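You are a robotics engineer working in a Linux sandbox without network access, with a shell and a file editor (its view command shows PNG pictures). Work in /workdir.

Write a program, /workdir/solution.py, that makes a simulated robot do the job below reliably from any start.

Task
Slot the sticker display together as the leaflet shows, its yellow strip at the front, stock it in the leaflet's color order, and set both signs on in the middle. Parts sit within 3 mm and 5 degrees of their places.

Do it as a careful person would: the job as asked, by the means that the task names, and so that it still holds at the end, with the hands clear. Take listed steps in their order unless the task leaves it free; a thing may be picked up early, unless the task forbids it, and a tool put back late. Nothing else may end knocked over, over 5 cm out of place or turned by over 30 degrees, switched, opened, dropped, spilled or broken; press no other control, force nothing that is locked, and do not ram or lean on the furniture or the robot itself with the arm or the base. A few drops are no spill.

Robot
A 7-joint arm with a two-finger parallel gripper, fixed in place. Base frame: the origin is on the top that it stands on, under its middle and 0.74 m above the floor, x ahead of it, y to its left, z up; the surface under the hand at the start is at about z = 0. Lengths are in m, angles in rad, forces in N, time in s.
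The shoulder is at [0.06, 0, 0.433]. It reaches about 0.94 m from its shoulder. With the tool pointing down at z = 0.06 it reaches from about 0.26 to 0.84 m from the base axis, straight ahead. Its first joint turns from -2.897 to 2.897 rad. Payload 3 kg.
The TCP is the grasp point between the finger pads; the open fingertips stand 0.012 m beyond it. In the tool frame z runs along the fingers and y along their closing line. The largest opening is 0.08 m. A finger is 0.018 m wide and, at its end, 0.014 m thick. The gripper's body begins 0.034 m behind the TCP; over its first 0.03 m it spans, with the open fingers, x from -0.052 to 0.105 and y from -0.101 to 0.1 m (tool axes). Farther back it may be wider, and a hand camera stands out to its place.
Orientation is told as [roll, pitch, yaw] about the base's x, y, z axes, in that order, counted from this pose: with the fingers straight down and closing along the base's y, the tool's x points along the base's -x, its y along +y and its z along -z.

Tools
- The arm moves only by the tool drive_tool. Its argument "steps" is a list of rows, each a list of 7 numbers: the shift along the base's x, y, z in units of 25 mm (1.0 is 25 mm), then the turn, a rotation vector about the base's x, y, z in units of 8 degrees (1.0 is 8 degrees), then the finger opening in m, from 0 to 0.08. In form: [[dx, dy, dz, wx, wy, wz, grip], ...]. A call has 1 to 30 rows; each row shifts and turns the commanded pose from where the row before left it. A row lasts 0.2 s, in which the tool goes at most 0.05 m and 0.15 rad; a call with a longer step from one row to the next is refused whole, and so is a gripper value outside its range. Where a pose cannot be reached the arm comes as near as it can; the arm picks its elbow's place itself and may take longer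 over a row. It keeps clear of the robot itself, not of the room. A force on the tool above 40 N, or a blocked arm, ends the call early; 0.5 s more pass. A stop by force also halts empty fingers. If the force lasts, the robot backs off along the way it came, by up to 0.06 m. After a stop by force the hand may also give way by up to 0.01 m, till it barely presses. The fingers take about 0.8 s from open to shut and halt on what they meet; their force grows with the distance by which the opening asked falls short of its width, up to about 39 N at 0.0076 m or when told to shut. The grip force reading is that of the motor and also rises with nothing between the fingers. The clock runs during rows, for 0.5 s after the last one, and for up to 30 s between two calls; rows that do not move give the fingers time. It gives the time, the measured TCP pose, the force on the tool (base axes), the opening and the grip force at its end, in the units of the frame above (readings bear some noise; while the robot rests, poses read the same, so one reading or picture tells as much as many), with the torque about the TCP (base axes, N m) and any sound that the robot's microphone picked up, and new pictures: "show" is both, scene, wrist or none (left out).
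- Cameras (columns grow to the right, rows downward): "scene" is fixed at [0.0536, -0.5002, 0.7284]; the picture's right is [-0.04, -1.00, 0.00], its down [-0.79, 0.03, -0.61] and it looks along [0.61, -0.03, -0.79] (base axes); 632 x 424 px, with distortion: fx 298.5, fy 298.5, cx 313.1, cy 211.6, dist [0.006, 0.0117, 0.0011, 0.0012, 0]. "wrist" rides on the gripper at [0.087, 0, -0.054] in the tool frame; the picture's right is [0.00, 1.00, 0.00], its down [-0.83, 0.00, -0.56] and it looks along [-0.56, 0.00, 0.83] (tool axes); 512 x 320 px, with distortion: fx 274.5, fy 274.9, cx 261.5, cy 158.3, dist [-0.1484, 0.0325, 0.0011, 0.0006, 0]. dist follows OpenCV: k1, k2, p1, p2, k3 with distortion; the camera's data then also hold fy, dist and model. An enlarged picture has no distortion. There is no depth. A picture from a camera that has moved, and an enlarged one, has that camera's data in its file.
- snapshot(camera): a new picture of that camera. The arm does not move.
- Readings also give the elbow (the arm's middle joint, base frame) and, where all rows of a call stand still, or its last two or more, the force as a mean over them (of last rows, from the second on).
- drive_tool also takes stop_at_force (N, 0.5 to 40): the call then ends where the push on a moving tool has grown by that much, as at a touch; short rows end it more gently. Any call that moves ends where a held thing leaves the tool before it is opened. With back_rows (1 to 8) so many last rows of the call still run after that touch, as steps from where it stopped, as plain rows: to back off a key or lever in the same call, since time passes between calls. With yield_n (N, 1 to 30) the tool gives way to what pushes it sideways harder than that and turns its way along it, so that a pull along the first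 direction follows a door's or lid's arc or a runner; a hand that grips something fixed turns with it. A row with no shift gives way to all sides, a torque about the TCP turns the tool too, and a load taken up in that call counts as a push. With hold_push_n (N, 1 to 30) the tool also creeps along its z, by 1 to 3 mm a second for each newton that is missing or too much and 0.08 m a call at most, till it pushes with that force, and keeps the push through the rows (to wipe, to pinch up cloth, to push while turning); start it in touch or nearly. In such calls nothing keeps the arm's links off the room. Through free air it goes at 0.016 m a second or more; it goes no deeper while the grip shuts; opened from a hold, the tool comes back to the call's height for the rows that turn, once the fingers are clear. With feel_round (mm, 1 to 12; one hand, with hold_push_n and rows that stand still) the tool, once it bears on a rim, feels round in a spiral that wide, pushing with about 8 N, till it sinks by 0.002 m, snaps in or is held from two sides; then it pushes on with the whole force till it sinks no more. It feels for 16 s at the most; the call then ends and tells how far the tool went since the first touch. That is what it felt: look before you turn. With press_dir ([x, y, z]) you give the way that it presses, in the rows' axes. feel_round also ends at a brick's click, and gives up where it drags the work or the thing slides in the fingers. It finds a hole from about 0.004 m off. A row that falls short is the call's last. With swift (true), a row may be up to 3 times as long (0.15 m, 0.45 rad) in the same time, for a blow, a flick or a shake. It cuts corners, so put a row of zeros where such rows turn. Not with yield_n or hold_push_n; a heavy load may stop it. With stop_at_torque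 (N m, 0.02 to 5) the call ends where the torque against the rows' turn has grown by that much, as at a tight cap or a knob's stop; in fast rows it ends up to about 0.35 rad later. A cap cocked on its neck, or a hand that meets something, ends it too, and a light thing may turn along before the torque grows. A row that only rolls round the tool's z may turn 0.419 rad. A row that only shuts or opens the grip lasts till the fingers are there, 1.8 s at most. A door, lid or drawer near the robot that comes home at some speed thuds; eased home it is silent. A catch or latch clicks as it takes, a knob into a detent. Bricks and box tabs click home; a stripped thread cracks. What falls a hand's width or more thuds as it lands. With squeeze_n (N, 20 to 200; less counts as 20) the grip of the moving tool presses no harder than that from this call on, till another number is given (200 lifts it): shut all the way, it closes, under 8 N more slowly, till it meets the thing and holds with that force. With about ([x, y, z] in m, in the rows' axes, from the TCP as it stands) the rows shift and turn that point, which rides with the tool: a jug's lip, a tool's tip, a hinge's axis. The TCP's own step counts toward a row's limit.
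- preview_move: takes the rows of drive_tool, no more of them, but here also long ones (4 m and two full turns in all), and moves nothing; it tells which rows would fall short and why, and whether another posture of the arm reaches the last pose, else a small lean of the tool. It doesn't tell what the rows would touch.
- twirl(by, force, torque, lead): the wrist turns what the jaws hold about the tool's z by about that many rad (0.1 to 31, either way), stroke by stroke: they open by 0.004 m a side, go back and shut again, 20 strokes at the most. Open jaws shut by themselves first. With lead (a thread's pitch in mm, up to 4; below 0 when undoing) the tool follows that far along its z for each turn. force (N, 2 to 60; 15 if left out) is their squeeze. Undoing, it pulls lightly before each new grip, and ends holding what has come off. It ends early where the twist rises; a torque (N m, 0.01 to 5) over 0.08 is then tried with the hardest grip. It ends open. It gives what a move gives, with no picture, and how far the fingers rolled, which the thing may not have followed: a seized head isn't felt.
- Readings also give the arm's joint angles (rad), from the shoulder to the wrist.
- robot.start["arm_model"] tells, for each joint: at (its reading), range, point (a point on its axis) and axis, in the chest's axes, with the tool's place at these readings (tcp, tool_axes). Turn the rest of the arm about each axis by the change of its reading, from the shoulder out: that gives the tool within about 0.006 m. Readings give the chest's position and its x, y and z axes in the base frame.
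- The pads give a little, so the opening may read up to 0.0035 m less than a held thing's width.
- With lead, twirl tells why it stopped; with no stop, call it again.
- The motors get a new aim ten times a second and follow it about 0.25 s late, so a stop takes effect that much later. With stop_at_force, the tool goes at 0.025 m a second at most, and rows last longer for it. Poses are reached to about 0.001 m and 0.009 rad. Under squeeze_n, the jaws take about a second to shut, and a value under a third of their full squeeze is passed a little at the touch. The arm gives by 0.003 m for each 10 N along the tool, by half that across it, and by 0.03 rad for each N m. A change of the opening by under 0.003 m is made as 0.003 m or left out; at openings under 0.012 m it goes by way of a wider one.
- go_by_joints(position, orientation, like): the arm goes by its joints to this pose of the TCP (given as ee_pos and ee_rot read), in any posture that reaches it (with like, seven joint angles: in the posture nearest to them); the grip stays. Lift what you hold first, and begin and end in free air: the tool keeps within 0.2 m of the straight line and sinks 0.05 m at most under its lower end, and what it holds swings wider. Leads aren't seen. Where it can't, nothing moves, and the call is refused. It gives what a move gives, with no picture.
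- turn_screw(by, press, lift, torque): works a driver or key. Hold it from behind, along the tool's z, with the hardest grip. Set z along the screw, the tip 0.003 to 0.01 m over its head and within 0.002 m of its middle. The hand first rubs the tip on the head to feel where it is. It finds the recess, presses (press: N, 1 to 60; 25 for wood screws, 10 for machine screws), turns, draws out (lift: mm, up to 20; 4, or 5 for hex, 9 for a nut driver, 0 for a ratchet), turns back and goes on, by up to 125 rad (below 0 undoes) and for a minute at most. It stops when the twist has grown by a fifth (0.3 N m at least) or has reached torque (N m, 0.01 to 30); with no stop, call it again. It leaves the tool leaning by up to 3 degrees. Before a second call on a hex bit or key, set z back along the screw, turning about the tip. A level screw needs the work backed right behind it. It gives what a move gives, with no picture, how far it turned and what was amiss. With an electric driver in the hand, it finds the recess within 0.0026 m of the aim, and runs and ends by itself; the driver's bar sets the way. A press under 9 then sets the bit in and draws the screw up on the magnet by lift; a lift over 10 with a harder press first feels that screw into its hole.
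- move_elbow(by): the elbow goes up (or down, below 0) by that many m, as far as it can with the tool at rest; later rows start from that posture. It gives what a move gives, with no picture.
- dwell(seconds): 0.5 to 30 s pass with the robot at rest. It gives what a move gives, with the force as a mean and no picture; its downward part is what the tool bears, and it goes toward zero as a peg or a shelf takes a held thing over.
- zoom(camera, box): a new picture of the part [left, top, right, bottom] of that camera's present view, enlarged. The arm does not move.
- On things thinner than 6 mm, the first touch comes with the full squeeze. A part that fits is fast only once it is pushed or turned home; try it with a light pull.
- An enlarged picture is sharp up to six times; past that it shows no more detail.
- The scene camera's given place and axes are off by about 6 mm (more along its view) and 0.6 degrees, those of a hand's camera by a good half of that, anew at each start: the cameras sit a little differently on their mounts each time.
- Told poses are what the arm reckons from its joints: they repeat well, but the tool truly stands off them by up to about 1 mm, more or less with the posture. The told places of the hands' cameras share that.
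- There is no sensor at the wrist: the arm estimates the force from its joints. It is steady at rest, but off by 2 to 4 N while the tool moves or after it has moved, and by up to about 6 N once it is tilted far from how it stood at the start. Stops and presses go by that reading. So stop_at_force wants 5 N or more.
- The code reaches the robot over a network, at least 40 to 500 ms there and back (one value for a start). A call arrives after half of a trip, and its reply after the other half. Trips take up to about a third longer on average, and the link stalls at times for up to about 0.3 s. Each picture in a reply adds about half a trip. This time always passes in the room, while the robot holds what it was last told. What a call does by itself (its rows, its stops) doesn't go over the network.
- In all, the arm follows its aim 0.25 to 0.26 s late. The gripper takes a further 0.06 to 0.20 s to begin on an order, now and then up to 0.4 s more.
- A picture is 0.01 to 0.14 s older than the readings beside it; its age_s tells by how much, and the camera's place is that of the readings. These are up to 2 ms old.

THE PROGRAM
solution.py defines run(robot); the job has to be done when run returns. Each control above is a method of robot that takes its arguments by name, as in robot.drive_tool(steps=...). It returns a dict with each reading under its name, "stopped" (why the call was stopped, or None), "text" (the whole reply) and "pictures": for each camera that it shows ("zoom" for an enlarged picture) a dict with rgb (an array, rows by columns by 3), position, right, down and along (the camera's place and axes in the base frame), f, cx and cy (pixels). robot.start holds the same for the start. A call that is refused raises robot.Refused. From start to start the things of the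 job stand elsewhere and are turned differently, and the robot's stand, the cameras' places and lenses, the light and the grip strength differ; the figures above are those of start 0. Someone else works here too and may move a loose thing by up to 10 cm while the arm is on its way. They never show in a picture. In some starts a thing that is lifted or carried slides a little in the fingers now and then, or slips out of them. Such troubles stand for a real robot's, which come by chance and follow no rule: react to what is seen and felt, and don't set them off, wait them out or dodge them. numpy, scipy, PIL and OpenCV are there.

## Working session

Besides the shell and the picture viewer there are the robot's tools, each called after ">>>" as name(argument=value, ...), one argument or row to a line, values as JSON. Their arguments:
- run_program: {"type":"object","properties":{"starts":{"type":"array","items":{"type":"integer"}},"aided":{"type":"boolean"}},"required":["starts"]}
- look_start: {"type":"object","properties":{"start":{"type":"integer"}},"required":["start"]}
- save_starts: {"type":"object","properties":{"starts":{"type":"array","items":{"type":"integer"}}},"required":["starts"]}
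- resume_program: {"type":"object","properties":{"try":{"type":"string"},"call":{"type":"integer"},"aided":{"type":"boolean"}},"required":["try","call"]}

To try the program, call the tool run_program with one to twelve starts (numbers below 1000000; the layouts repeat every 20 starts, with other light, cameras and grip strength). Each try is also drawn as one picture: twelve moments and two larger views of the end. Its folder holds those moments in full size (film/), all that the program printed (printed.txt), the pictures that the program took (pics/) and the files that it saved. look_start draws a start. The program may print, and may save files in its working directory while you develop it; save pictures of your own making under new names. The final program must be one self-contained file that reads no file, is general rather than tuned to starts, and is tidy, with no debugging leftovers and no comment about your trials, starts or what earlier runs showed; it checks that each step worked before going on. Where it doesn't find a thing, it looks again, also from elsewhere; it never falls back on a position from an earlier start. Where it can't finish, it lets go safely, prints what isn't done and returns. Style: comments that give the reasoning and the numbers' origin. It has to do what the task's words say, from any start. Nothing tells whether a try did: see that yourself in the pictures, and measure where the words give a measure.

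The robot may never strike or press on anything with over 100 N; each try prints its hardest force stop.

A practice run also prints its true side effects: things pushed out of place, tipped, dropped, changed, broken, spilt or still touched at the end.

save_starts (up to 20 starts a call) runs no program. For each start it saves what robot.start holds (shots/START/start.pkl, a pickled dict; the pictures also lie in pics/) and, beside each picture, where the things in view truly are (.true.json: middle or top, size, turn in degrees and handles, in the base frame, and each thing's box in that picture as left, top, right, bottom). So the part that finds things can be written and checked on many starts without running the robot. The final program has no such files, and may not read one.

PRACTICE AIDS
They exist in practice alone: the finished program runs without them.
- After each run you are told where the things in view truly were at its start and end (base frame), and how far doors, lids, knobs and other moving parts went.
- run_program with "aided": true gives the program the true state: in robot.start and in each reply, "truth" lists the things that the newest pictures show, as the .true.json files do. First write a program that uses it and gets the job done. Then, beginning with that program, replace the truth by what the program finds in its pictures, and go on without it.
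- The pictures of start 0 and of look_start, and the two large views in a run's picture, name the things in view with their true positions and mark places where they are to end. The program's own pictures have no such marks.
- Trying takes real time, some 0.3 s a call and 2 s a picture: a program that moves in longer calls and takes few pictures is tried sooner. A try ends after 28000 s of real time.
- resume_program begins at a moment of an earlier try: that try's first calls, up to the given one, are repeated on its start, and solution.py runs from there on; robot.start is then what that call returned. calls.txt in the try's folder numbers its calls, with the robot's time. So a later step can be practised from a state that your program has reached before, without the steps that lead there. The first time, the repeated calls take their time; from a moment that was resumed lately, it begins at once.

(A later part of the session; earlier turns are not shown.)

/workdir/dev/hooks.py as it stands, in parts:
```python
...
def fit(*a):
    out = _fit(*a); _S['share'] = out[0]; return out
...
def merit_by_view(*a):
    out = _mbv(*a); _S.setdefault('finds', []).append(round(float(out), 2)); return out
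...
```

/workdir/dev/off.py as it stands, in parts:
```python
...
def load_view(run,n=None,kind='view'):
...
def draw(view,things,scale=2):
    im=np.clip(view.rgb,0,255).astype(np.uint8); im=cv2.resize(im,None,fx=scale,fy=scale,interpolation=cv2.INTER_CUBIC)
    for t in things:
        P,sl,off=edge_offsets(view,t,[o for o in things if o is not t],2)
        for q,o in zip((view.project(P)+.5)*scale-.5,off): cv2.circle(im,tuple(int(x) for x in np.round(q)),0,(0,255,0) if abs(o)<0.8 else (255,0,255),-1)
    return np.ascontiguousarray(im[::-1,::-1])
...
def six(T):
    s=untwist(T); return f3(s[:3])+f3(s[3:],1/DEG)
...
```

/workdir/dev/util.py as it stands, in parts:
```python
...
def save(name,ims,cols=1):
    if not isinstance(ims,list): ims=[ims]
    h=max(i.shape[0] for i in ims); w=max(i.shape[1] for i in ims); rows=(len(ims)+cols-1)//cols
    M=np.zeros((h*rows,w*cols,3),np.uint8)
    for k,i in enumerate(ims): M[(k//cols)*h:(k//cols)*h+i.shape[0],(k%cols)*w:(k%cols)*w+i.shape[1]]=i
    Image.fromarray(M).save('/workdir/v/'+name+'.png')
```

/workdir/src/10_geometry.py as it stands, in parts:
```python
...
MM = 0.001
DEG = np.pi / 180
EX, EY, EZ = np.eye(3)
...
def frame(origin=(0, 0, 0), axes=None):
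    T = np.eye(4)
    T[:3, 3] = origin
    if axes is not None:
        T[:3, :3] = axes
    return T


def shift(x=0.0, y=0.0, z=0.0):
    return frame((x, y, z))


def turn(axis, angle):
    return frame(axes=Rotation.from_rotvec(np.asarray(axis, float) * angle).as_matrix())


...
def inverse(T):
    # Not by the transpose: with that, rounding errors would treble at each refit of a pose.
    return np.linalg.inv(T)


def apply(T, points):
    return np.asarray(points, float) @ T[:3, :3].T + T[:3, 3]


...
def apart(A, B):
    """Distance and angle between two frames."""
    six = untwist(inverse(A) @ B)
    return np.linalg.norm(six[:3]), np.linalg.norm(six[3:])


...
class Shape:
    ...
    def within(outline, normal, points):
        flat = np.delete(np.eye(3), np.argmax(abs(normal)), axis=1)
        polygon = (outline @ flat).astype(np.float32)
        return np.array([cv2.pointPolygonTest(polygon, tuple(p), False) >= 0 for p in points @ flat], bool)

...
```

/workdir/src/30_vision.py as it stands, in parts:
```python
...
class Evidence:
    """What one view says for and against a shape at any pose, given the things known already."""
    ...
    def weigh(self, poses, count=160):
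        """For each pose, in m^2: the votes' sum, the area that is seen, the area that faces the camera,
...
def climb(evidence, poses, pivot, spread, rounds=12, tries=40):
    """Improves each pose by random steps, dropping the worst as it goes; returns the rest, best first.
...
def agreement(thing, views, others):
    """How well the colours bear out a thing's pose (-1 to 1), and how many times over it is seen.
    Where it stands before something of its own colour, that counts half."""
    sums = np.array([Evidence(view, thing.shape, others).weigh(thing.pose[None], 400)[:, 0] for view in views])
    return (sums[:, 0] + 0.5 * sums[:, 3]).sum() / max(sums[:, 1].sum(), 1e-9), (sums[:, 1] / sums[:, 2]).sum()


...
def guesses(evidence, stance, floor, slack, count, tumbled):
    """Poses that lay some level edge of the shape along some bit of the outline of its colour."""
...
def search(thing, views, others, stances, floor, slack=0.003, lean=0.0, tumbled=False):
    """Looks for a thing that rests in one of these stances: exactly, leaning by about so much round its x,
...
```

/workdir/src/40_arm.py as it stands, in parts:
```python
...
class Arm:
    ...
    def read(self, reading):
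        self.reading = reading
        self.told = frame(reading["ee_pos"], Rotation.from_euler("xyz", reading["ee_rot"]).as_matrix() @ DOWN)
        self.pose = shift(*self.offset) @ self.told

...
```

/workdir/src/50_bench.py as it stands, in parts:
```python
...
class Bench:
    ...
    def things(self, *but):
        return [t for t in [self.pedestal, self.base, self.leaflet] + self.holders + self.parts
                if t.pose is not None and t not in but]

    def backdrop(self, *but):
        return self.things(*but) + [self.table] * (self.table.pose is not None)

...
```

View /workdir/v/a.png

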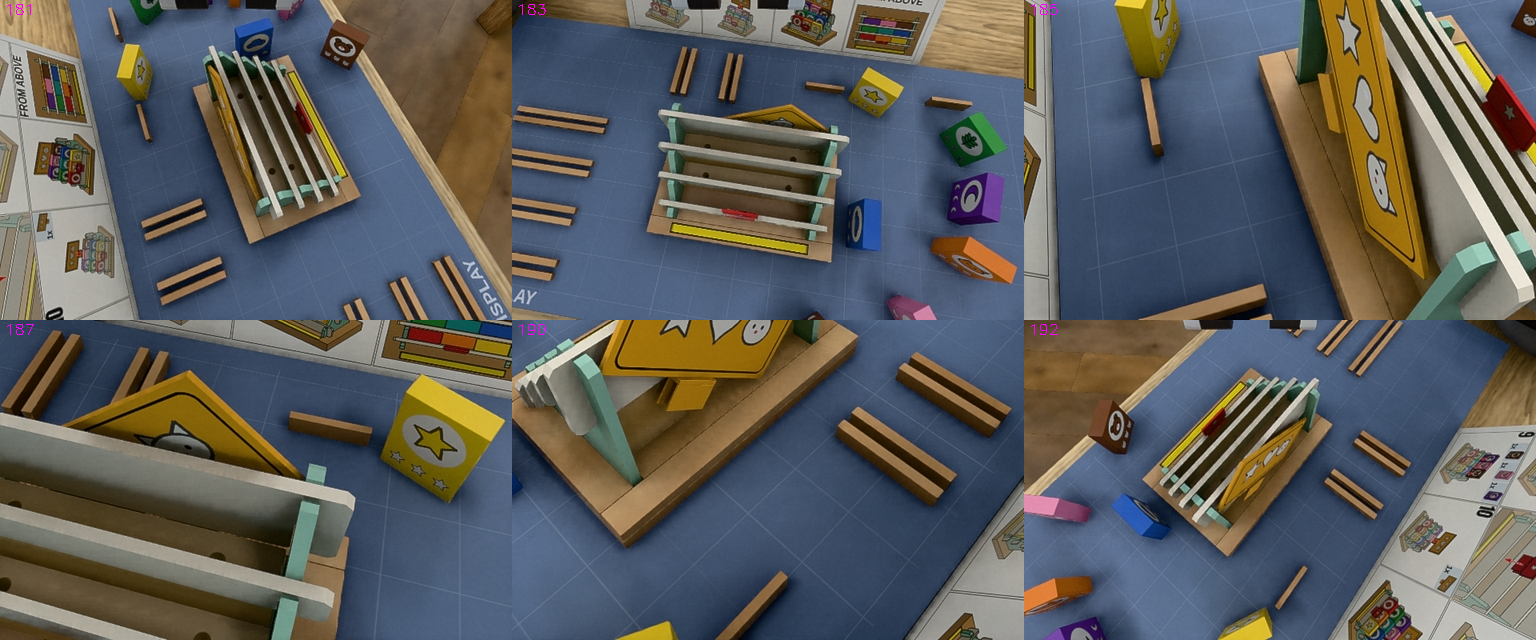

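```bash
cd /workdir && cat src/30_vision.py
```

```text
# ----------------------------------------------------------------------------
# Seeing: colours give a thing's rough pose, its edges the exact one
# ----------------------------------------------------------------------------

# Each colour from deep shade to full light, as a camera of average gain shows it.
PALETTE = {
    "mat": ((26, 42, 61), (40, 57, 78), (62, 79, 103), (88, 108, 137)),
    "wood": ((47, 35, 6), (72, 57, 27), (121, 97, 61), (199, 163, 115)),
    "white": ((68, 66, 56), (89, 88, 78), (132, 130, 121), (205, 202, 190)),
    "mint": ((20, 48, 32), (38, 69, 55), (73, 102, 84), (122, 162, 142)),
    "amber": ((74, 52, 2), (115, 88, 8), (137, 105, 16), (180, 137, 30)),
    "red": ((46, 1, 1), (84, 5, 3), (127, 21, 14), (190, 43, 38)),
    "orange": ((79, 39, 1), (115, 59, 3), (165, 87, 13), (232, 123, 30)),
    "yellow": ((84, 70, 1), (120, 100, 3), (165, 142, 16), (229, 192, 33)),
    "green": ((2, 42, 5), (6, 67, 17), (27, 99, 33), (57, 140, 66)),
    "teal": ((1, 44, 42), (2, 66, 66), (11, 100, 96), (28, 144, 138)),
    "blue": ((1, 16, 46), (2, 31, 74), (14, 54, 116), (43, 89, 170)),
    "purple": ((22, 2, 44), (43, 7, 68), (70, 30, 100), (110, 63, 151)),
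    "pink": ((76, 23, 48), (106, 48, 74), (158, 88, 112), (233, 136, 169)),
    "brown": ((27, 9, 1), (46, 23, 3), (76, 40, 14), (108, 67, 39)),
}
LOOK_ALIKES = {"orange": "brown", "yellow": "amber", "amber": "yellow"}     # what may pass for each, in shade


def tint(rgb):
    """Two numbers for the hue and its strength, and the logarithm of the brightness."""
    r, g, b = np.moveaxis(np.asarray(rgb, np.float32) + 8, -1, 0)    # the offset calms grain in the dark
    total = r + g + b
    return np.stack([r - b, (2 * g - r - b) / 3 ** 0.5], -1) / total[..., None], np.log(total / 3)


def colour_misfit(rgb, colour, gain):
    """Squared distance from a colour of the palette, in units of its spread over light and shade."""
    hue, light = tint(rgb / gain)
    shades = np.concatenate([np.linspace(*pair, 4) for pair in itertools.pairwise(PALETTE[colour])])
    hues, lights = tint(np.minimum(shades, 255 / gain))     # a bright camera cuts off the strongest channel
    expected = np.stack([np.interp(light, lights, h) for h in hues.T], -1)
    strength, way, miss = np.linalg.norm(expected, axis=-1), unit(expected), hue - expected
    grain = 0.9 / np.exp(light) / np.sqrt(gain.mean())
    along, across = (miss * way).sum(-1), miss[..., 0] * way[..., 1] - miss[..., 1] * way[..., 0]
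    beyond = np.maximum(0, np.maximum(lights[0] - light, light - lights[-1]) - 0.12)
    return ((along / (0.02 + 0.1 * strength + grain)) ** 2 + (across / (0.008 + 0.035 * strength + grain)) ** 2
            + (beyond / 0.12) ** 2)


@functools.cache
def likeness_tables(gain):
    """How well each colour fits, beside the best one (0 to 1), for 64 levels of red, green and blue.
    The levels go by the square root, so they are finer in the dark."""
    rgb = (np.indices((64, 64, 64), np.float32).reshape(3, -1).T + 0.5) ** 2 / 16
    misfits = {colour: colour_misfit(rgb, colour, np.float32(gain)) for colour in PALETTE}
    best = np.minimum(np.min(list(misfits.values()), axis=0), 12)
    return {colour: (1 / (1 + np.exp(np.minimum(misfit - best - 3, 30)))).astype(np.float32)
            for colour, misfit in misfits.items()}


class Thing:
    def __init__(self, name, shape, pose=None):
        self.name, self.shape, self.pose = name, shape, pose

    @property
    def middle(self):
        return apply(self.pose, self.shape.middle)

    @property
    def bottom(self):
        return apply(self.pose, self.shape.vertices)[:, 2].min()

    @property
    def top(self):
        return apply(self.pose, self.shape.corners)[:, 2].max()

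    def hit(self, eye, rays):
        """How far each ray from the eye goes till it enters the thing (infinity if it doesn't)."""
        eye, rays = apply(inverse(self.pose), eye), rays @ self.pose[:3, :3]

        def entry(planes, rays):
            # Shrunk a little, so that a solid does not hide its own edges.
            height, fall = planes[:, :3] @ eye + planes[:, 3] + 0.15 * MM, -planes[:, :3] @ rays.T + 1e-12
            cut = height[:, None] / fall
            first, last = np.where(fall > 0, cut, 0).max(0), np.where(fall < 0, cut, np.inf).min(0)
            return np.where(first < last, first, np.inf)

        low, high = self.shape.corners[[0, -1]]
        depth = entry(np.c_[np.r_[np.eye(3), -np.eye(3)], np.r_[-high, low]], rays)
        near = np.isfinite(depth)
        if near.any():
            depth[near] = np.min([entry(planes, rays[near]) for planes in self.shape.solids], axis=0)
        return depth


class Camera:
    """What is learnt about a camera: how it sits off its told pose, and the gain of its red, green and blue."""

    def __init__(self):
        self.error = np.zeros(6)
        self.gain = np.ones(3)


class View:
    """An enlarged (so undistorted) picture."""

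    def __init__(self, picture, camera, hand=None):
        self.camera, self.hand = camera, hand
        self.rgb = picture["rgb"].astype(np.float32)
        self.told = frame(picture["position"], Rotation.from_matrix(
            np.transpose([picture[key] for key in ("right", "down", "along")])).as_matrix())
        self.f, self.centre = picture["f"], np.array([picture["cx"], picture["cy"]])
        self.size = np.array(self.rgb.shape[1::-1])
        r, g, b = np.moveaxis((4 * np.sqrt(cv2.GaussianBlur(self.rgb, (0, 0), 0.6))).astype(np.int32), -1, 0)
        self.levels = (r * 64 + g) * 64 + b
        self.shadows = {}

    @property
    def pose(self):
        return self.told @ twist(self.camera.error)

    def likeness(self, colour):
        return likeness_tables(tuple(self.camera.gain))[colour][self.levels]

    def bluest(self):
        """The pixels of the largest blue patch. That is the mat, whatever the camera's gain."""
        blue = -cv2.blur(tint(self.rgb)[0][..., 0], (5, 5))
        _, patches = cv2.connectedComponents((blue > max(0.01, 0.35 * np.quantile(blue, 0.98))).astype(np.uint8))
        return patches == 1 + np.bincount(patches.ravel(), minlength=2)[1:].argmax()

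    def project(self, points):
        q = apply(inverse(self.pose), points)
        return q[..., :2] / np.maximum(q[..., 2:], 1e-3) * self.f + self.centre

    def shows(self, pixels, border=0):
        return ((pixels >= border) & (pixels <= self.size - 1 - border)).all(-1)

    def rays(self, pixels):
        return unit(np.c_[(pixels - self.centre) / self.f, np.ones(len(pixels))]) @ self.pose[:3, :3].T

    def on_level(self, pixels, z):
        """Where these pixels' rays come down to a height."""
        eye, rays = self.pose[:3, 3], self.rays(pixels)
        return eye + rays * ((z - eye[2]) / np.minimum(rays[:, 2], -1e-3))[:, None]

    def shadow(self, thing):
        """The distance to a thing at every other pixel, kept for as long as it stays put."""
        relative = inverse(self.pose) @ thing.pose
        if thing not in self.shadows or not np.array_equal(self.shadows[thing][0], relative):
            depth = np.full(self.size[::-1] // 2, np.inf, np.float32)
            outline = self.project(apply(thing.pose, thing.shape.corners)) / 2
            if apply(relative, thing.shape.corners)[:, 2].min() < 0:    # it reaches behind the camera
                outline = np.array([(0, 0), self.size])
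            x0, y0, x1, y1 = np.clip([outline.min(0), outline.max(0) + 1], 0, self.size // 2).astype(int).ravel()
            y, x = np.mgrid[y0:y1, x0:x1].reshape(2, -1)
            depth[y, x] = thing.hit(self.pose[:3, 3], self.rays(2 * np.c_[x, y] + 0.5))
            self.shadows[thing] = relative, depth
        return self.shadows[thing][1]


class Evidence:
    """What one view says for and against a shape at any pose, given the things known already."""

    def __init__(self, view, shape, others):
        self.view, self.shape = view, shape
        depth = np.full(view.size[::-1] // 2, 9.0, np.float32)
        taken = np.zeros(depth.shape, np.uint8)
        for other in others + ([view.hand] if view.hand else []):
            depth = np.minimum(depth, view.shadow(other))
            if {shape.colour, LOOK_ALIKES.get(shape.colour)} & set(other.shape.colours):
                taken |= np.isfinite(view.shadow(other))
        size, spread = tuple(view.size), np.ones((3, 3), np.uint8)
        self.depth = cv2.resize(cv2.erode(depth, spread), size, interpolation=cv2.INTER_NEAREST)
        taken = cv2.resize(cv2.dilate(taken, spread), size, interpolation=cv2.INTER_NEAREST) > 0
        self.votes = np.array([2 * view.likeness(colour) - 1 for colour in shape.colours])
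        # Colour that a known thing accounts for speaks neither for this one nor against it.
        self.votes[0][taken] = np.minimum(self.votes[0][taken], 0)

    def weigh(self, poses, count=160):
        """For each pose, in m^2: the votes' sum, the area that is seen, the area that faces the camera,
        and the area that is seen but says nothing."""
        view, probes = self.view, self.shape.probes
        relative = (inverse(view.pose) @ poses).astype(np.float32)
        eyes = -np.einsum("nij,ni->nj", relative[:, :3, :3], relative[:, :3, 3])
        # A few probes stand in for all, drawn by how much of the picture they take up.
        share = np.cumsum(probes.cover(eyes[::1 + len(eyes) // 8]).mean(0) + 0.02 * probes.area)
        pick = np.searchsorted(share, (np.arange(count) + 0.5) / count * share[-1])
        area = probes.cover(eyes, pick) * (share[-1] / count / np.diff(share, prepend=0)[pick])
        x, y, z = (relative[:, :3, :3] @ probes.place[pick].T + relative[:, :3, 3:]).transpose(1, 0, 2)
        z = np.maximum(z, 1e-3)
        u, v = x / z * view.f + view.centre[0] + 0.5, y / z * view.f + view.centre[1] + 0.5
        shown = (u >= 0) & (u < view.size[0]) & (v >= 0) & (v < view.size[1])
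        pixel = (v * shown).astype(np.int32) * view.size[0] + (u * shown).astype(np.int32)
        seen = area * (shown & (self.depth.take(pixel) > np.sqrt(x * x + y * y + z * z) - 3 * MM))
        votes = self.votes.take(pixel + probes.paint[pick] * self.depth.size) * probes.sign[pick]
        return np.array([(seen * votes).sum(1), seen.sum(1), area.sum(1), (seen * (votes == 0)).sum(1)])


def climb(evidence, poses, pivot, spread, rounds=12, tries=40):
    """Improves each pose by random steps, dropping the worst as it goes; returns the rest, best first.
    The spread is given along and about the pivot's axes."""
    rng = np.random.default_rng(0)
    for k in range(rounds):
        # Each step is of its own size and leaves some axes alone, or the weak axes would never settle.
        size = 0.88 ** k * 10 ** rng.uniform(-0.7, 0.2, (len(poses), tries, 1))
        steps = rng.normal(size=(len(poses), tries, 6)) * spread * size * (rng.random((len(poses), tries, 6)) < 0.45)
        steps[:, 0] = 0
        trials = (poses @ pivot)[:, None] @ twist(steps) @ inverse(pivot)
        votes = sum(e.weigh(trials.reshape(-1, 4, 4))[0] for e in evidence).reshape(len(poses), tries)
        order = np.argsort(-votes.max(1))[:max(1, len(poses) * 4 // 5)]
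        poses = trials[order, votes.argmax(1)[order]]
    return poses


def edge_offsets(view, thing, others, reach):
    """Looks across the thing's visible edges for the picture's own. Returns the edge points (base frame),
    the pixels by which each would move per metre, and the offsets found (nan where there is no edge)."""
    C = view.pose
    points, ways = apply(thing.pose, thing.shape.edges[:, 0]), thing.shape.edges[:, 1:] @ thing.pose[:3, :3].T
    rays = unit(points - C[:3, 3])
    facing = -np.einsum("nkj,nj->nk", ways[:, 1:3], rays)
    keep = np.nonzero(view.shows(view.project(points), 4) & (facing.max(1) > 0.08)
                      & (abs((ways[:, 0] * rays).sum(1)) < 0.97))[0]
    for other in {thing, view.hand, *others} - {None}:
        keep = keep[other.hit(C[:3, 3], rays[keep]) > np.linalg.norm(points[keep] - C[:3, 3], axis=1)]
    if not len(keep):
        return np.zeros((0, 3)), np.zeros((0, 3)), np.zeros(0)
    points, ways, facing = points[keep], ways[keep], facing[keep]

    q, pixels = apply(inverse(C), points), view.project(points)
    motion = (C[:3, :2].T - q[:, :2, None] / q[:, 2:, None] * C[:3, 2]) * (view.f / q[:, 2:, None])
    along = unit(np.einsum("nij,nj->ni", motion, ways[:, 0]))
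    across = along[:, ::-1] * [-1, 1]
    across *= np.where(np.einsum("ni,nij,nj->n", across, motion, ways[:, 1] + ways[:, 2]) < 0, -1, 1)[:, None]
    slope = np.einsum("ni,nij->nj", across, motion)     # on the outline it points outward

    def profile(image, offsets, aside=0):
        spots = (pixels + aside * along)[:, None] + offsets[:, None] * across[:, None]
        return cv2.remap(image, spots.astype(np.float32), None, cv2.INTER_LINEAR, borderMode=cv2.BORDER_REPLICATE)

    offsets = np.arange(-reach - 1.5, reach + 1.6, 0.5)
    rgb = sum(profile(view.rgb, offsets, aside) for aside in (-2, -1, 0, 1, 2)) / (5 * view.camera.gain)
    change = rgb[:, 4:] + rgb[:, 3:-1] - rgb[:, 1:-3] - rgb[:, :-4]
    strength, offsets = np.linalg.norm(change, axis=2), offsets[3:-3]
    strength[(slope * ways[:, 3]).sum(1)[:, None] * change.sum(2) < 0] = 0
    before, peak, after = strength[:, :-2], strength[:, 1:-1], strength[:, 2:]
    merit = (peak > before) * (peak >= after) * (peak > 14) * np.sqrt(peak) * np.exp(-(offsets / reach) ** 2)
    # On the outline, the thing's colour lies inside and seldom outside; a fold has it on both sides.
    own = view.likeness(thing.shape.colour)
    inside, outside = profile(own, offsets - 2), profile(own, offsets + 2)
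    merit *= 0.2 + np.where((facing.min(1) < 0.08)[:, None], inside * (1 - 0.7 * outside), np.maximum(inside, outside))
    best = np.arange(len(points)), merit.argmax(1)
    found = offsets[best[1]] + 0.25 * (after - before)[best] / np.maximum(2 * peak - before - after, 1e-6)[best]
    return points, slope, np.where(merit[best] > 0, found, np.nan)


def fit(group, views, others, pivot, spread, reaches=(4, 3, 2, 2), loose_camera=None, fingers=False):
    """Moves a group of things as one, till their edges lie on those in the views.

    The spread says how far it may be off, along and about the axes of the pivot (a frame in the base
    frame). With loose_camera (a spread, too) the camera's error is fitted along. Returns the share
    of the edge points that lie on an edge, and that share among the edges across the axis where it is least:
    a long thing that is off lengthwise still has most of its edges right.
    """
    camera = views[0].camera
    poses, error = [thing.pose for thing in group], camera.error
    scale = np.r_[spread, np.zeros(6) if loose_camera is None else loose_camera] + 1e-9
    state = np.zeros(12)
    for reach in reaches:
        here, rows, misses = pivot @ twist(state[:6] * scale[:6]), [], []
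        for view in views:
            for thing in group + ([view.hand] if fingers else []):
                points, slope, offsets = edge_offsets(view, thing, [t for t in group + others if t is not thing], reach)
                rows.append(np.hstack([sign * part @ T[:3, :3] for sign, T in ((thing in group, here), (-1, view.pose))
                                       for part in (slope, np.cross(points - T[:3, 3], slope))]) * scale)
                misses.append(offsets)
        J, miss = np.concatenate(rows), np.concatenate(misses)
        across, found = unit(J[:, :3] / scale[:3]) ** 2, np.isfinite(miss)
        J, miss = J[found], miss[found]
        step = np.zeros(12)
        for _ in range(6):
            # Neighbouring points err together, so each counts as if it were off by 2 pixels.
            weight = 0.25 / (1 + ((miss - J @ step) / max(0.4, reach / 5)) ** 2)
            stiffness = J.T @ (J * weight[:, None]) + np.eye(12)
            step = np.linalg.solve(stiffness, J.T @ (weight * miss) - state)
        state += step
        found[found] = abs(miss - J @ step) < 0.8
        move = pivot @ twist(state[:6] * scale[:6]) @ inverse(pivot)
        for thing, pose in zip(group, poses):
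            thing.pose = move @ pose
        if loose_camera is not None:
            camera.error = error + state[6:] * scale[6:]
    return found.sum() / max(len(found), 20), (found @ across / np.maximum(across.sum(0), 1)).min()


def agreement(thing, views, others):
    """How well the colours bear out a thing's pose (-1 to 1), and how many times over it is seen.
    Where it stands before something of its own colour, that counts half."""
    sums = np.array([Evidence(view, thing.shape, others).weigh(thing.pose[None], 400)[:, 0] for view in views])
    return (sums[:, 0] + 0.5 * sums[:, 3]).sum() / max(sums[:, 1].sum(), 1e-9), (sums[:, 1] / sums[:, 2]).sum()


def merit_by_view(thing, pose, views, others):
    """A pose's merit in close views, each of which may shift it by the millimetre that the arm errs from posture to posture."""
    merits = []
    for view in views:
        trial = Thing(thing.name, thing.shape, pose)
        share, _ = fit([trial], [view], others, frame(trial.middle), [0.0005] * 3 + [0.002] * 3, (4, 2, 2))
        match, seen = agreement(trial, [view], others)
        merits.append(np.array([share + match, 1]) * (seen + 1e-6))
    return np.divide(*sum(merits))


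Trial = collections.namedtuple("Trial", "score merit pose")


def refine(thing, views, others, pivot, near, far, hints=()):
    """Brings a pose up to date, and returns its merit (agreement plus share of edges). The pivot is in the
    thing's frame. The pose should be right within the near spread. If the pictures leave a doubt, the hints (other
    poses) are tried, and colour leads the way over the far spread; but one view says little about depth, so
    such a find has to be clearly better."""
    def tried(pose, spread, handicap):
        thing.pose = pose
        share, weakest = fit([thing], views, others, pose @ pivot, spread, (6, 4, 3, 2) if handicap else (5, 3, 2, 2))
        merit = agreement(thing, views, others)[0] + share
        return Trial(merit + weakest - handicap if merit > 1.1 or not handicap else 0, merit, thing.pose)

    before = thing.pose
    trials = [tried(before, near, 0)]
    if trials[0].score < 2.3:
        evidence = [Evidence(view, thing.shape, others) for view in views]
        starts = [*hints, climb(evidence, before[None], pivot, np.array(far), 16)[0]]
        trials += [tried(pose, np.maximum(near, 0.4 * np.array(far)), 0.45) for pose in starts]
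    _, merit, thing.pose = max(trials, key=lambda trial: trial.score)
    return merit


def guesses(evidence, stance, floor, slack, count, tumbled):
    """Poses that lay some level edge of the shape along some bit of the outline of its colour."""
    rng, shape = np.random.default_rng(0), evidence[0].shape
    places, ways = apply(stance, shape.edges[:, 0]), shape.edges[:, 1] @ stance[:3, :3].T
    level = np.nonzero((abs(ways[:, 2]) < 0.01) & ~shape.edges[:, 4].any(1))[0]
    outlines = []
    for e in evidence:
        patch = cv2.morphologyEx((e.votes[0] > 0.1).astype(np.uint8), cv2.MORPH_OPEN, np.ones((2, 2), np.uint8))
        lines = [c[:, 0] for c in cv2.findContours(patch, cv2.RETR_LIST, cv2.CHAIN_APPROX_NONE)[0] if len(c) > 24]
        chords = np.concatenate([np.c_[c, np.roll(c, 14, 0)] for c in lines] + [np.zeros((0, 4))]).reshape(-1, 2, 2)
        chords = chords[e.view.shows(chords, 2).all(1) & np.isfinite(floor(e.view.on_level(chords[:, 0], 0.03)))]
        outlines += [(e.view, chords)] if len(chords) else []
    poses = [np.zeros((0, 4, 4))]
    for view, chords in outlines:
        n = count // len(outlines)
        edge, chord = rng.choice(level, n), rng.choice(chords, n)
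        underside = floor(view.on_level(chord[:, 0], 0.01 + places[edge, 2])) + rng.uniform(-slack, slack, n)
        a, b = (view.on_level(chord[:, k], np.nan_to_num(underside) + places[edge, 2]) for k in (0, 1))
        yaw = heading((b - a).T) - heading(ways[edge].T) + np.pi * rng.integers(2, size=n)
        turned = twist(np.outer(yaw, [0, 0, 0, 0, 0, 1]))
        if tumbled:     # two turns leave the edge on its line in the picture: about itself, and in the rays' plane
            for axis, most in ((b - a, 45), (np.cross(b - a, a - view.pose[:3, 3]), 30)):
                turned = twist(np.c_[np.zeros((n, 3)), unit(axis) * rng.uniform(-most, most, (n, 1)) * DEG]) @ turned
        turned[:, :3, 3] = (a + b) / 2 - np.einsum("nij,nj->ni", turned[:, :3, :3], places[edge])
        poses.append(turned[abs(turned[:, 2, 3] - floor(turned[:, :3, 3])) <= slack] @ stance)
    return np.concatenate(poses)


def search(thing, views, others, stances, floor, slack=0.003, lean=0.0, tumbled=False):
    """Looks for a thing that rests in one of these stances: exactly, leaning by about so much round its x,
    or tumbled any way from there. floor(points) gives the height of its underside there, give or take the slack,
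    and nan where it can't be. Returns (merit, pose) of the best find."""
    shape, finds = thing.shape, [(0.0, None)]
    evidence = [Evidence(view, shape, others) for view in views]
    for stance in stances if views else ():
        poses = guesses(evidence, stance, floor, slack, 9000 if tumbled else 3000, tumbled)
        votes = sum(e.weigh(poses, 64)[0] for e in evidence) if len(poses) else np.zeros(0)
        order = np.argsort(-votes)
        poses = poses[order[votes[order] > 0.5 * votes.max(initial=0)]]
        x, y, z = np.ptp(apply(stance, shape.corners), axis=0)
        pivot = inverse(stance) @ shift(z=z / 2 * tumbled)
        tilts = 0.015 / np.maximum([y, x], z) if tumbled else np.array([lean, 0])
        rough = np.r_[0.003 + 0.05 * x, 0.003 + 0.05 * y, 0.005 if tumbled else 0.001, tilts, 0.008 / max(x, y)]
        fine = np.r_[0.003, 0.003, min(slack, 0.008), np.minimum(tilts, 0.05) + 0.004, 0.05]
        # Colour alone may favour a look-alike, so the three best places each get to show their edges.
        for _ in range(3):
            if not len(poses) or max(merit for merit, _ in finds) > 1.5:
                break
            offsets = apply(stance @ inverse(poses[0]), poses[:, :3, :3] @ shape.middle + poses[:, :3, 3])
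            here = (abs(offsets[:, :2]) < 0.015 + 0.25 * np.array([x, y])).all(1)
            watching = [e for e in evidence if e.weigh(poses[:1], 32)[1].any()]
            if watching:
                pose = climb(watching, poses[here][:30 if tumbled else 10], pivot, rough, 20 if tumbled else 12)[0]
                trial = Thing(thing.name, shape, pose)
                share, _ = fit([trial], [e.view for e in watching], others, pose @ pivot, fine)
                sums = np.array([e.weigh(trial.pose[None], 400)[:, 0] for e in watching])
                if (sums[:, 1] / sums[:, 2]).sum() > 0.4 and abs(trial.bottom - floor(trial.middle)) < 2.3 * slack:
                    finds.append((sums[:, 0].sum() / sums[:, 1].sum() + share, trial.pose))
            poses = poses[~here]
    return max(finds, key=lambda find: find[0])
```

```bash
cd /workdir && cat > /tmp/h94.py <<'E'
exec(open('/workdir/dev/off.py').read().split("if __name__")[0])
job,_=load_view('026_start94',190)
V={}
for n in (181,183,185,187,190,192):
    _,v=load_view('026_start94',n); v.camera=job.camera; V[n]=v
part=job.by['header sign']; part.may_lie=True
others=job.backdrop(part)
spot=apply(job.base.pose,(0.01,0.075,0))
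floor=within(spot,0.1,job.floor)
ims=[]
for sel in ([185,187,190],[181,185,187,190],[181,183,192],[192],[181]):
    views=[V[n] for n in sel]
    t=time.time()
    m,pose=search(part,views,others,part.stances,lambda p:floor(p)+0.03,0.035,tumbled=True)
    print(sel,round(m,2),pose is not None and six(inverse(job.base.pose)@pose), pose is not None and round(merit_by_view(part,pose,[V[185],V[187],V[190]],others),2),'t %.1f'%(time.time()-t))
    if pose is not None:
        part.pose=pose; ims.append(draw(V[192],[part]+job.things(part),1)); ims.append(draw(V[185],[part]+job.things(part),1))
print([ (t['name'],t.get('centre'),t.get('tilt'),t.get('yaw')) for t in (job.truth if isinstance(job.truth,list) else job.truth['things']) if 'head' in t['name']])
save('a',ims[:6],2)
E
python3 /tmp/h94.py
```

```text
[185, 187, 190] 0.5 (12.7 36.3 -3.8)(-30.9 28.1 1.0) 0.53 t 1.2
[181, 185, 187, 190] 0.28 (42.7 70.3 39.1)(12.8 -8.2 -37.6) 0.4 t 0.6
[181, 183, 192] 0.87 (32.6 47.6 8.2)(-3.7 -37.4 1.5) 0.45 t 0.9
[192] 0.0 False False t 0.0
[181] 0.0 False False t 0.0
[]
```

```bash
cd /workdir && cat >> /tmp/h94.py <<'E'
views=[V[n] for n in (185,187,190)]
ev=[Evidence(v,part.shape,others) for v in views]
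evw=[Evidence(V[n],part.shape,others) for n in (181,183,192)]
best=[]
for tip in (-30,-20,20,30):
  for x in (-10,10,30):
    P=job.base.pose@shift(x*MM,50*MM,45*MM)@turn(EX,8*DEG)@turn(EY,tip*DEG)@frame(-part.shape.middle)
    P=climb(ev+evw,np.array([P]*3),frame(part.shape.middle),np.r_[0.01,0.005,0.005,0.1,0.1,0.05],25)[0]
    best.append((sum(e.weigh(P[None])[0][0] for e in ev),P))
best.sort(key=lambda b:-b[0]); P=best[0][1]
part.pose=P; fit([part],views,others,P@frame(part.shape.middle),[0.003]*3+[0.05]*3)
print('manual',best[0][0]*1e6,six(inverse(job.base.pose)@part.pose),merit_by_view(part,part.pose,views,others),[round(agreement(part,[v],others)[0],2) for v in views])
ims=[draw(v,[part]+job.things(part),1) for v in views]+[np.ascontiguousarray(np.repeat(((e.votes[0]+1)*127).astype(np.uint8)[::-1,::-1,None],3,2)) for e in ev]
save('a',ims,3)
for st in part.stances:
    g=guesses(ev,st,lambda p:floor(p)+0.03,0.035,9000,True)
    d=np.array([min((apart(q@frame(part.shape.middle),part.pose@T@frame(part.shape.middle)) for T in (np.eye(4),turn(EZ,np.pi))),key=lambda a:a[1]) for q in g])
    votes=sum(e.weigh(g,64)[0] for e in ev)*1e6; o=np.argsort(-votes)
    print(len(g),'near',((d[:,0]<0.02)&(d[:,1]<0.3)).sum(),'top',[(int(votes[i]),round(d[i,0]*1000),round(d[i,1]/DEG)) for i in o[:8]])
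E
python3 /tmp/h94.py | tail -3
```

```text
manual 1726.4701517364144 (36.0 44.1 28.0)(-0.7 -40.8 -0.3) 1.3716288843450555 [np.float64(0.57), np.float64(0.82), np.float64(0.5)]
6818 near 0 top [(1065, 17, 58), (986, 18, 62), (886, 17, 60), (853, 30, 54), (828, 30, 44), (827, 20, 70), (787, 36, 68), (780, 25, 40)]
5893 near 0 top [(197, 73, 119), (-228, 88, 94), (-248, 129, 109), (-339, 50, 111), (-543, 53, 119), (-708, 38, 79), (-711, 44, 131), (-774, 86, 80)]
```

View /workdir/v/a.png

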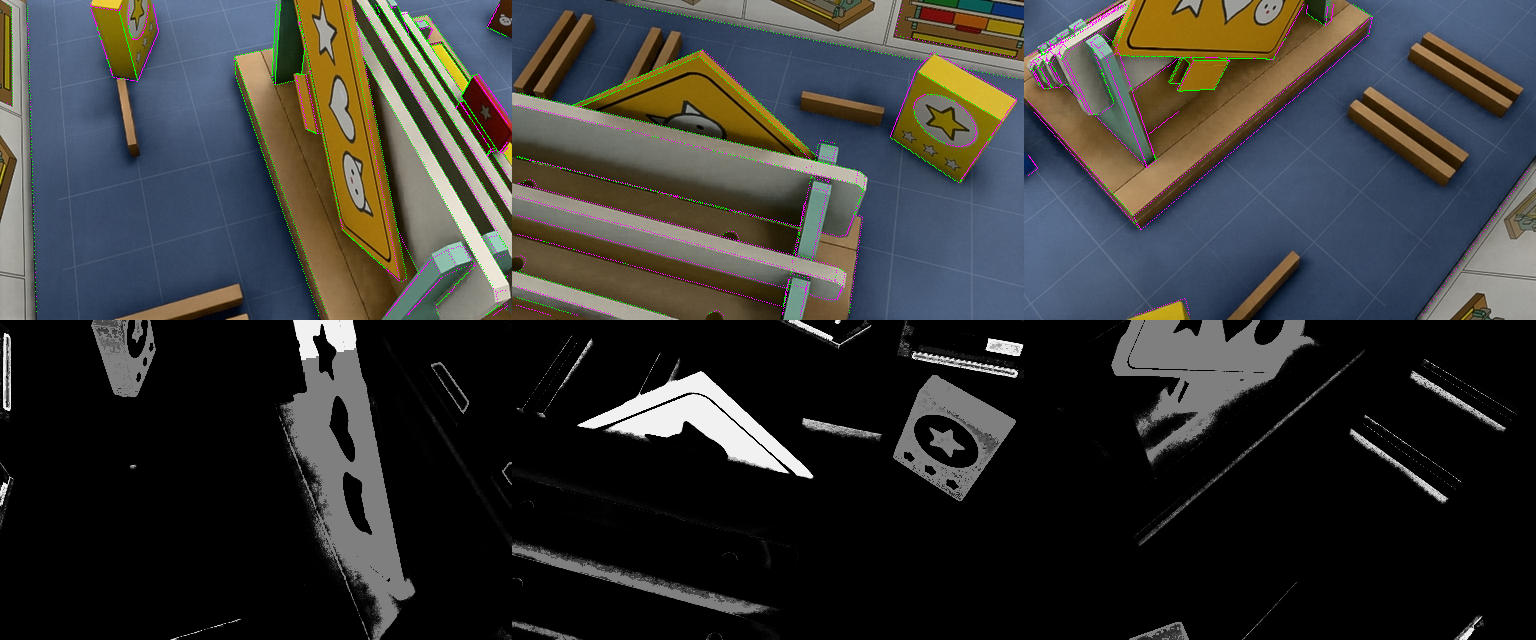

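```bash
cd /workdir && cat src/10_geometry.py src/20_kit.py
```

```text
import collections
import contextlib
import functools
import itertools

import cv2
import numpy as np
from scipy.ndimage import distance_transform_edt, maximum_filter1d
from scipy.optimize import linear_sum_assignment
from scipy.spatial import ConvexHull
from scipy.spatial.transform import Rotation

MM = 0.001
DEG = np.pi / 180
EX, EY, EZ = np.eye(3)


# ----------------------------------------------------------------------------
# Frames: 4 x 4 matrices, metres
# ----------------------------------------------------------------------------

def frame(origin=(0, 0, 0), axes=None):
    T = np.eye(4)
    T[:3, 3] = origin
    if axes is not None:
        T[:3, :3] = axes
    return T


def shift(x=0.0, y=0.0, z=0.0):
    return frame((x, y, z))


def turn(axis, angle):
    return frame(axes=Rotation.from_rotvec(np.asarray(axis, float) * angle).as_matrix())


def twist(six):
    """The frame for a shift (three numbers) and a rotation vector (three more); or many at once."""
    six = np.array(six, float)
    T = np.zeros(six.shape[:-1] + (4, 4))
    T[..., :3, :3] = Rotation.from_rotvec(six[..., 3:].reshape(-1, 3)).as_matrix().reshape(T[..., :3, :3].shape)
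    T[..., :3, 3], T[..., 3, 3] = six[..., :3], 1
    return T


def untwist(T):
    return np.r_[T[:3, 3], Rotation.from_matrix(T[:3, :3]).as_rotvec()]


def inverse(T):
    # Not by the transpose: with that, rounding errors would treble at each refit of a pose.
    return np.linalg.inv(T)


def apply(T, points):
    return np.asarray(points, float) @ T[:3, :3].T + T[:3, 3]


def unit(v):
    v = np.asarray(v, float)
    return v / np.maximum(np.linalg.norm(v, axis=-1, keepdims=True), 1e-12)


def heading(v):
    return np.arctan2(v[1], v[0])


def apart(A, B):
    """Distance and angle between two frames."""
    six = untwist(inverse(A) @ B)
    return np.linalg.norm(six[:3]), np.linalg.norm(six[3:])


def between(A, B, share):
    """The frame that share of the way from A to B, on a straight line and the short way round."""
    spin = Rotation.from_matrix(B[:3, :3] @ A[:3, :3].T).as_rotvec()
    return frame(A[:3, 3] + share * (B[:3, 3] - A[:3, 3]),
                 Rotation.from_rotvec(share * spin).as_matrix() @ A[:3, :3])


def corners_of(low, high):
    return np.array(list(itertools.product(*zip(low, high))), float)


def distances_to_blocks(points, blocks):
    """From each point to the nearest block (low and high corner); zero if it lies inside."""
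    outside = np.maximum(0, np.maximum(blocks[:, None, 0] - points, points - blocks[:, None, 1]))
    return np.sqrt((outside ** 2).sum(2).min(0))


def scatter(count, dimensions):
    """Evenly spread points in the unit square or cube (an additive recurrence: no grid, no clumps)."""
    root = 2.0
    for _ in range(20):
        root = (1 + root) ** (1 / (dimensions + 1))
    return (0.5 + np.outer(np.arange(count), root ** -np.arange(1, dimensions + 1.0))) % 1


class Shape:
    """A rigid thing in its own frame, built in millimetres and kept in metres.

    It has four descriptions: points along its edges and coloured specks on its faces (both
    are matched with pictures), convex solids (they hide what is behind them) and points on
    its skin (for clearances).
    """

    def __init__(self, colour, speck_area=4.0):
        self.colour = colour
        self.speck_area = speck_area
        self.edge_step = 0.4 * speck_area ** 0.5
        # One row per edge point: place, direction, the normals of the two faces that meet
        # there, and the way to the brighter side where that is known.
        self.edges = np.zeros((0, 5, 3))
        self.specks = np.zeros((0, 2, 3))     # place and normal
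        self.paints = np.zeros(0, "U8")       # each speck's colour
        self.solids = []
        self.skin = np.zeros((0, 3))
        self.vertices = np.zeros((0, 3))

    def edge(self, a, b, normal, other, bright=(0, 0, 0)):
        count = max(1, int(np.linalg.norm(b - a) / self.edge_step))
        rows = np.empty((count, 5, 3))
        rows[:, 0] = (a + np.outer((np.arange(count) + 0.5) / count, b - a)) * MM
        rows[:, 1:] = [unit(b - a), normal, other, bright]
        self.edges = np.concatenate([self.edges, rows])

    @staticmethod
    def within(outline, normal, points):
        flat = np.delete(np.eye(3), np.argmax(abs(normal)), axis=1)
        polygon = (outline @ flat).astype(np.float32)
        return np.array([cv2.pointPolygonTest(polygon, tuple(p), False) >= 0 for p in points @ flat], bool)

    def face(self, outline, normal):
        outline = np.array(outline)
        u = unit(outline[1] - outline[0]) if len(outline) == 4 else np.eye(3)[np.argmin(abs(normal))]
        axes = np.array([u, np.cross(normal, u)])
        flat = (outline - outline[0]) @ axes.T
        size = np.ptp(flat, axis=0)
        points = outline[0] + (flat.min(0) + size * scatter(round(size.prod() / self.speck_area), 2)) @ axes
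        points = points[self.within(outline, normal, points)]
        rows = np.stack([points * MM, np.tile(normal, (len(points), 1))], 1)
        self.specks = np.concatenate([self.specks, rows])
        self.paints = np.append(self.paints, [self.colour] * len(points))

    def solid(self, vertices):
        vertices, step = np.array(vertices, float), 2 * self.speck_area ** 0.5
        hull = ConvexHull(vertices)
        self.solids.append(np.unique(np.round(hull.equations, 6), axis=0) * [1, 1, 1, MM])
        self.vertices = np.concatenate([self.vertices, vertices * MM])
        points = [self.skin / MM, vertices]
        for triangle in vertices[hull.simplices]:
            a, b, c = min(itertools.permutations(triangle), key=lambda t: np.linalg.norm(t[2] - t[1]))
            for s in np.linspace(0, 1, int(np.linalg.norm(b - a) / step) + 2):
                p, q = a + s * (b - a), a + s * (c - a)
                points.append(np.linspace(p, q, int(np.linalg.norm(q - p) / step) + 2))
        points = np.concatenate(points)
        _, first = np.unique(np.round(points / (0.7 * step)), axis=0, return_index=True)
        self.skin = np.concatenate([points[first], vertices]) * MM
        return self

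    def prism(self, outline, low, high, axis):
        """Edges and faces of an anticlockwise outline drawn out along x (0), y (1) or z (2)."""
        u, v = np.delete(np.eye(3), axis, axis=0)
        w = np.eye(3)[axis]
        points = [a * u + b * v for a, b in outline]
        steps = [np.subtract(q, p) for p, q in zip(outline, outline[1:] + outline[:1])]
        normals = [unit(d[1] * u - d[0] * v) for d in steps]
        for i, p in enumerate(points):
            q = points[(i + 1) % len(points)]
            self.face([p + low * w, q + low * w, q + high * w, p + high * w], normals[i])
            self.edge(p + low * w, q + low * w, normals[i], -w)
            self.edge(p + high * w, q + high * w, normals[i], w)
            if normals[i] @ normals[i - 1] < 0.9:
                self.edge(p + low * w, p + high * w, normals[i], normals[i - 1])
        self.face([p + low * w for p in points], -w)
        self.face([p + high * w for p in points], w)
        return self

    def block(self, low, high):
        (x0, y0, z0), (x1, y1, z1) = low, high
        return self.prism([(x0, y0), (x1, y0), (x1, y1), (x0, y1)], z0, z1, 2).solid(corners_of(low, high))

    def plate(self, lower, upper, thickness):
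        """A sheet in the x-z plane between two profiles, both given from left to right."""
        self.prism(lower + upper[::-1], -thickness / 2, thickness / 2, 1)
        cuts = sorted({x for x, _ in lower + upper})
        for x0, x1 in zip(cuts, cuts[1:]):
            self.solid([(x, y, np.interp(x + nudge, *zip(*profile)))
                        for x, nudge in ((x0, 1e-6), (x1, -1e-6)) for profile in (lower, upper)
                        for y in (-thickness / 2, thickness / 2)])
        return self

    def mark(self, outline, normal, colour, brightness=0):
        """Print or a hole on a face. No colour: any will do. Its rim counts as an edge where the
        inside is known to be brighter (1) or darker (-1) than the outside."""
        outline = np.array(outline, float)
        on = np.nonzero((self.specks[:, 1] @ normal > 0.9)
                        & (abs((self.specks[:, 0] / MM - outline[0]) @ normal) < 0.5))[0]
        self.paints[on[self.within(outline, normal, self.specks[on, 0] / MM)]] = colour
        for a, b in zip(outline, np.roll(outline, -1, axis=0)) if brightness else ():
            inward = np.cross(normal, unit(b - a))
            self.edge(a, b, normal, normal, brightness * inward * np.sign(inward @ (outline.mean(0) - a)))
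        return self

    def colours(self):
        return [self.colour] + sorted(set(self.paints) - {self.colour, ""})

    def probes(self):
        return Probes(self)

    def corners(self):
        return corners_of(self.vertices.min(0), self.vertices.max(0))

    @property
    def size(self):
        return np.ptp(self.vertices, axis=0)

    @property
    def middle(self):
        return self.corners.mean(0)


class Probes:
    """Places at which a picture is asked about a shape: the specks, which should show their
    colour, and a halo 2 mm outside the edges, which should not where an edge is the outline."""

    def __init__(self, shape):
        specks, paints = shape.specks[shape.paints != ""], shape.paints[shape.paints != ""]
        halo = shape.edges[:, 0] + 2 * MM * unit(shape.edges[:, 2] + shape.edges[:, 3])
        hull = ConvexHull(shape.vertices).equations
        outer = ((halo @ hull[:, :3].T + hull[:, 3]).max(1) > MM) & ~shape.edges[:, 4].any(1)
        self.place = np.r_[specks[:, 0], halo[outer]].astype(np.float32)
        self.normals = [np.r_[specks[:, 1], shape.edges[outer, k]].astype(np.float32) for k in (2, 3)]
        self.paint = np.r_[[shape.colours.index(paint) for paint in paints], [0] * outer.sum()]
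        self.sign = np.r_[[1] * len(specks), [-1] * outer.sum()].astype(np.float32)
        # The halo counts as a band 3 mm wide.
        self.area = np.where(self.sign > 0, shape.speck_area, 3 * shape.edge_step).astype(np.float32) * MM ** 2

    def cover(self, eyes, pick=slice(None)):
        """The area that each probe stands for, as seen from each eye."""
        place = self.place[pick]
        first, second = (eyes @ n[pick].T - (place * n[pick]).sum(1) for n in self.normals)
        distance = np.sqrt((eyes ** 2).sum(1)[:, None] - 2 * eyes @ place.T + (place ** 2).sum(1))
        return self.area[pick] * np.where(self.sign[pick] > 0, np.maximum(first, 0) / distance, first * second < 0)


def oblong(centre, length, width, u=EX, v=EY):
    return [np.array(centre) + i * length / 2 * u + j * width / 2 * v
            for i, j in ((-1, -1), (1, -1), (1, 1), (-1, 1))]


def circle(centre, radius, u=EX, v=EY, count=20):
    return [np.array(centre) + radius * (np.cos(a) * u + np.sin(a) * v)
            for a in np.arange(count) * 2 * np.pi / count]


# ----------------------------------------------------------------------------
# The kit. All sizes (mm) were measured in enlarged pictures of its parts.
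# A part's frame sits under its middle, x along it, z up. The display's frame sits on the
# middle of the base's top, x to the right and y to the back as seen from the yellow strip.
# ----------------------------------------------------------------------------

# Brown is sought before orange: it may pass for orange, but not the other way round.
BOX_COLOURS = ("red", "brown", "orange", "yellow", "green", "teal", "blue", "purple", "pink")
MAT_HEIGHT = 9
BASE_HEIGHT = 18
SIDE_X = 74.55                                # the two slots
SLOT_DEPTH = 8
PEG_Y = (-2.5, 22.0)                          # low step, high step
PEG_HEIGHT = 9
RAIL_Y = (-36.75, -12.25, 12.25, 36.75)       # the sides' notches; the last takes the back panel
RISE = 24                                     # from one tier to the next
BOX_PITCH = 47


def base_shape():
    shape = Shape("wood", 9.0).block((-100, -68, -BASE_HEIGHT), (100, 68, 0))
    for x in (-SIDE_X, SIDE_X):
        shape.mark(oblong((x, 0, 0), 7.3, 101.1), EZ, "", -1)
    shape.mark(oblong((0, -59.55, 0.4), 150.1, 10.9), EZ, "", -1)
    return shape.mark(oblong((0, -59.55, 0.4), 146.9, 7.8), EZ, "yellow", 1)


def step_shape(height, holes_only=False):
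    ends = (-70.75, -11.85, 0), (70.75, 11.85, height)
    shape = Shape("wood").solid(corners_of(*ends)) if holes_only else Shape("wood").block(*ends)
    for x in (-45, 45):
        shape.mark(circle((x, 0, 0), 3.5), -EZ, "", -1).mark(circle((x, 0, height), 3.5), EZ, "", -1)
    return shape


def side_shape():
    upper = []
    for tier, x in enumerate(RAIL_Y):
        top, floor = 30 + RISE * tier, 19 + RISE * tier if tier < 3 else 79
        upper += [(x - 8, top)] if tier else [(-50, top - 3), (-47, top)]
        upper += [(x - 4.4, top), (x - 2.9, top - 1.5), (x - 2.9, floor), (x + 2.9, floor), (x + 2.9, top - 1.5)]
    upper += [(x + 4.4, top), (46, top), (50, top - 4)]
    return Shape("mint").plate([(-50, 2), (-48, 0), (48, 0), (50, 2)], upper, 6)


def rail_shape(height):
    half = [(69.6, 0), (71.1, 1.5), (71.1, height / 2), (77.9, height / 2), (77.9, 1.5), (79.4, 0),
            (86.5, 0), (89.5, 3)]
    upper = [(-89.5, height - 3), (-86.5, height), (86.5, height), (89.5, height - 3)]
    return Shape("white").plate([(-x, z) for x, z in half[::-1]] + half, upper, 5)


def holder_shape(length):
    """The two bars between which a side or a rail stands on the mat."""
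    shape = Shape("wood").solid(corners_of((-length / 2, 3.4, 0), (length / 2, 10, 10)))
    return shape.solid(corners_of((-length / 2, -10, 0), (length / 2, -3.4, 10)))


def box_shape(colour):
    shape = Shape(colour).block((-23, -8.5, 0), (23, 8.5, 64))
    for normal in (EY, -EY):
        # The white ring lies nearer the top, so it tells which end is up.
        shape.mark(circle(8.5 * normal + 41 * EZ, 17.5, EX, EZ), normal, "white", 1)
        shape.mark(circle(8.5 * normal + 41 * EZ, 11.5, EX, EZ), normal, "")
        shape.mark(oblong(8.5 * normal + 12 * EZ, 38, 8, EX, EZ), normal, "")
    return shape


def sign_shape(colour, leg, width, height, picture):
    """A board 3 mm thick on a forked foot."""
    shape = Shape(colour, width / 36).block((-width / 2, -1.5, leg + 3), (width / 2, 1.5, height))
    shape.prism([(-4.1, 0), (-2.9, 0), (-2.9, leg), (2.9, leg), (2.9, 0), (4.1, 0), (4.1, leg + 3), (-4.1, leg + 3)],
                -15, 15, 0)
    for y0, y1, z0 in ((-4.1, -2.9, 0), (2.9, 4.1, 0), (-2.9, 2.9, leg)):
        shape.solid(corners_of((-15, y0, z0), (15, y1, leg + 3)))
    for normal in (EY, -EY):
        shape.mark(oblong(1.5 * normal + picture[0] * EZ, *picture[1:], EX, EZ), normal, "")
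    return shape


PLAN_MIDDLE = np.array([151, 0, 44.7])    # the leaflet's view from above: where it is, and its scale
PLAN_SCALE = 0.45


def leaflet_shape():
    """An A3 sheet, with twelve drawings in three rows; it is read from its -y side."""
    shape = Shape("white", 36.0).block((-210, 0, 0), (210, 3, 297))
    for x, z in itertools.product((-151, -50, 50, 151), (45, 131, 217)):
        shape.mark(oblong((x, 0, z), 70, 54, EX, EZ), -EY, "")
    shape.mark(oblong(PLAN_MIDDLE, 200 * PLAN_SCALE, 136 * PLAN_SCALE, EX, EZ), -EY, "wood", -1)
    return shape.mark(oblong(PLAN_MIDDLE, 179 * PLAN_SCALE, 84 * PLAN_SCALE, EX, EZ), -EY, "")


def mat_shape():
    return Shape("mat", 100.0).block((-380, -180, -1), (380, 180, 0))


def table_shape():
    """The wood round the mat, in the mat's frame."""
    shape = Shape("wood", 1e5)
    for side in (-1, 1):
        shape.solid(corners_of((side * 378, -2000, -2), (side * 2000, 2000, -1)))
        shape.solid(corners_of((-2000, side * 178, -2), (2000, side * 2000, -1)))
    return shape


def pedestal_shape():
    """The robot's own slab and column, in the base frame."""
    shape = Shape("black", 25.0).solid(corners_of((-215, -135, 0), (150, 225, 103)))
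    return shape.solid(corners_of((-110, -90, 103), (130, 90, 300)))
```

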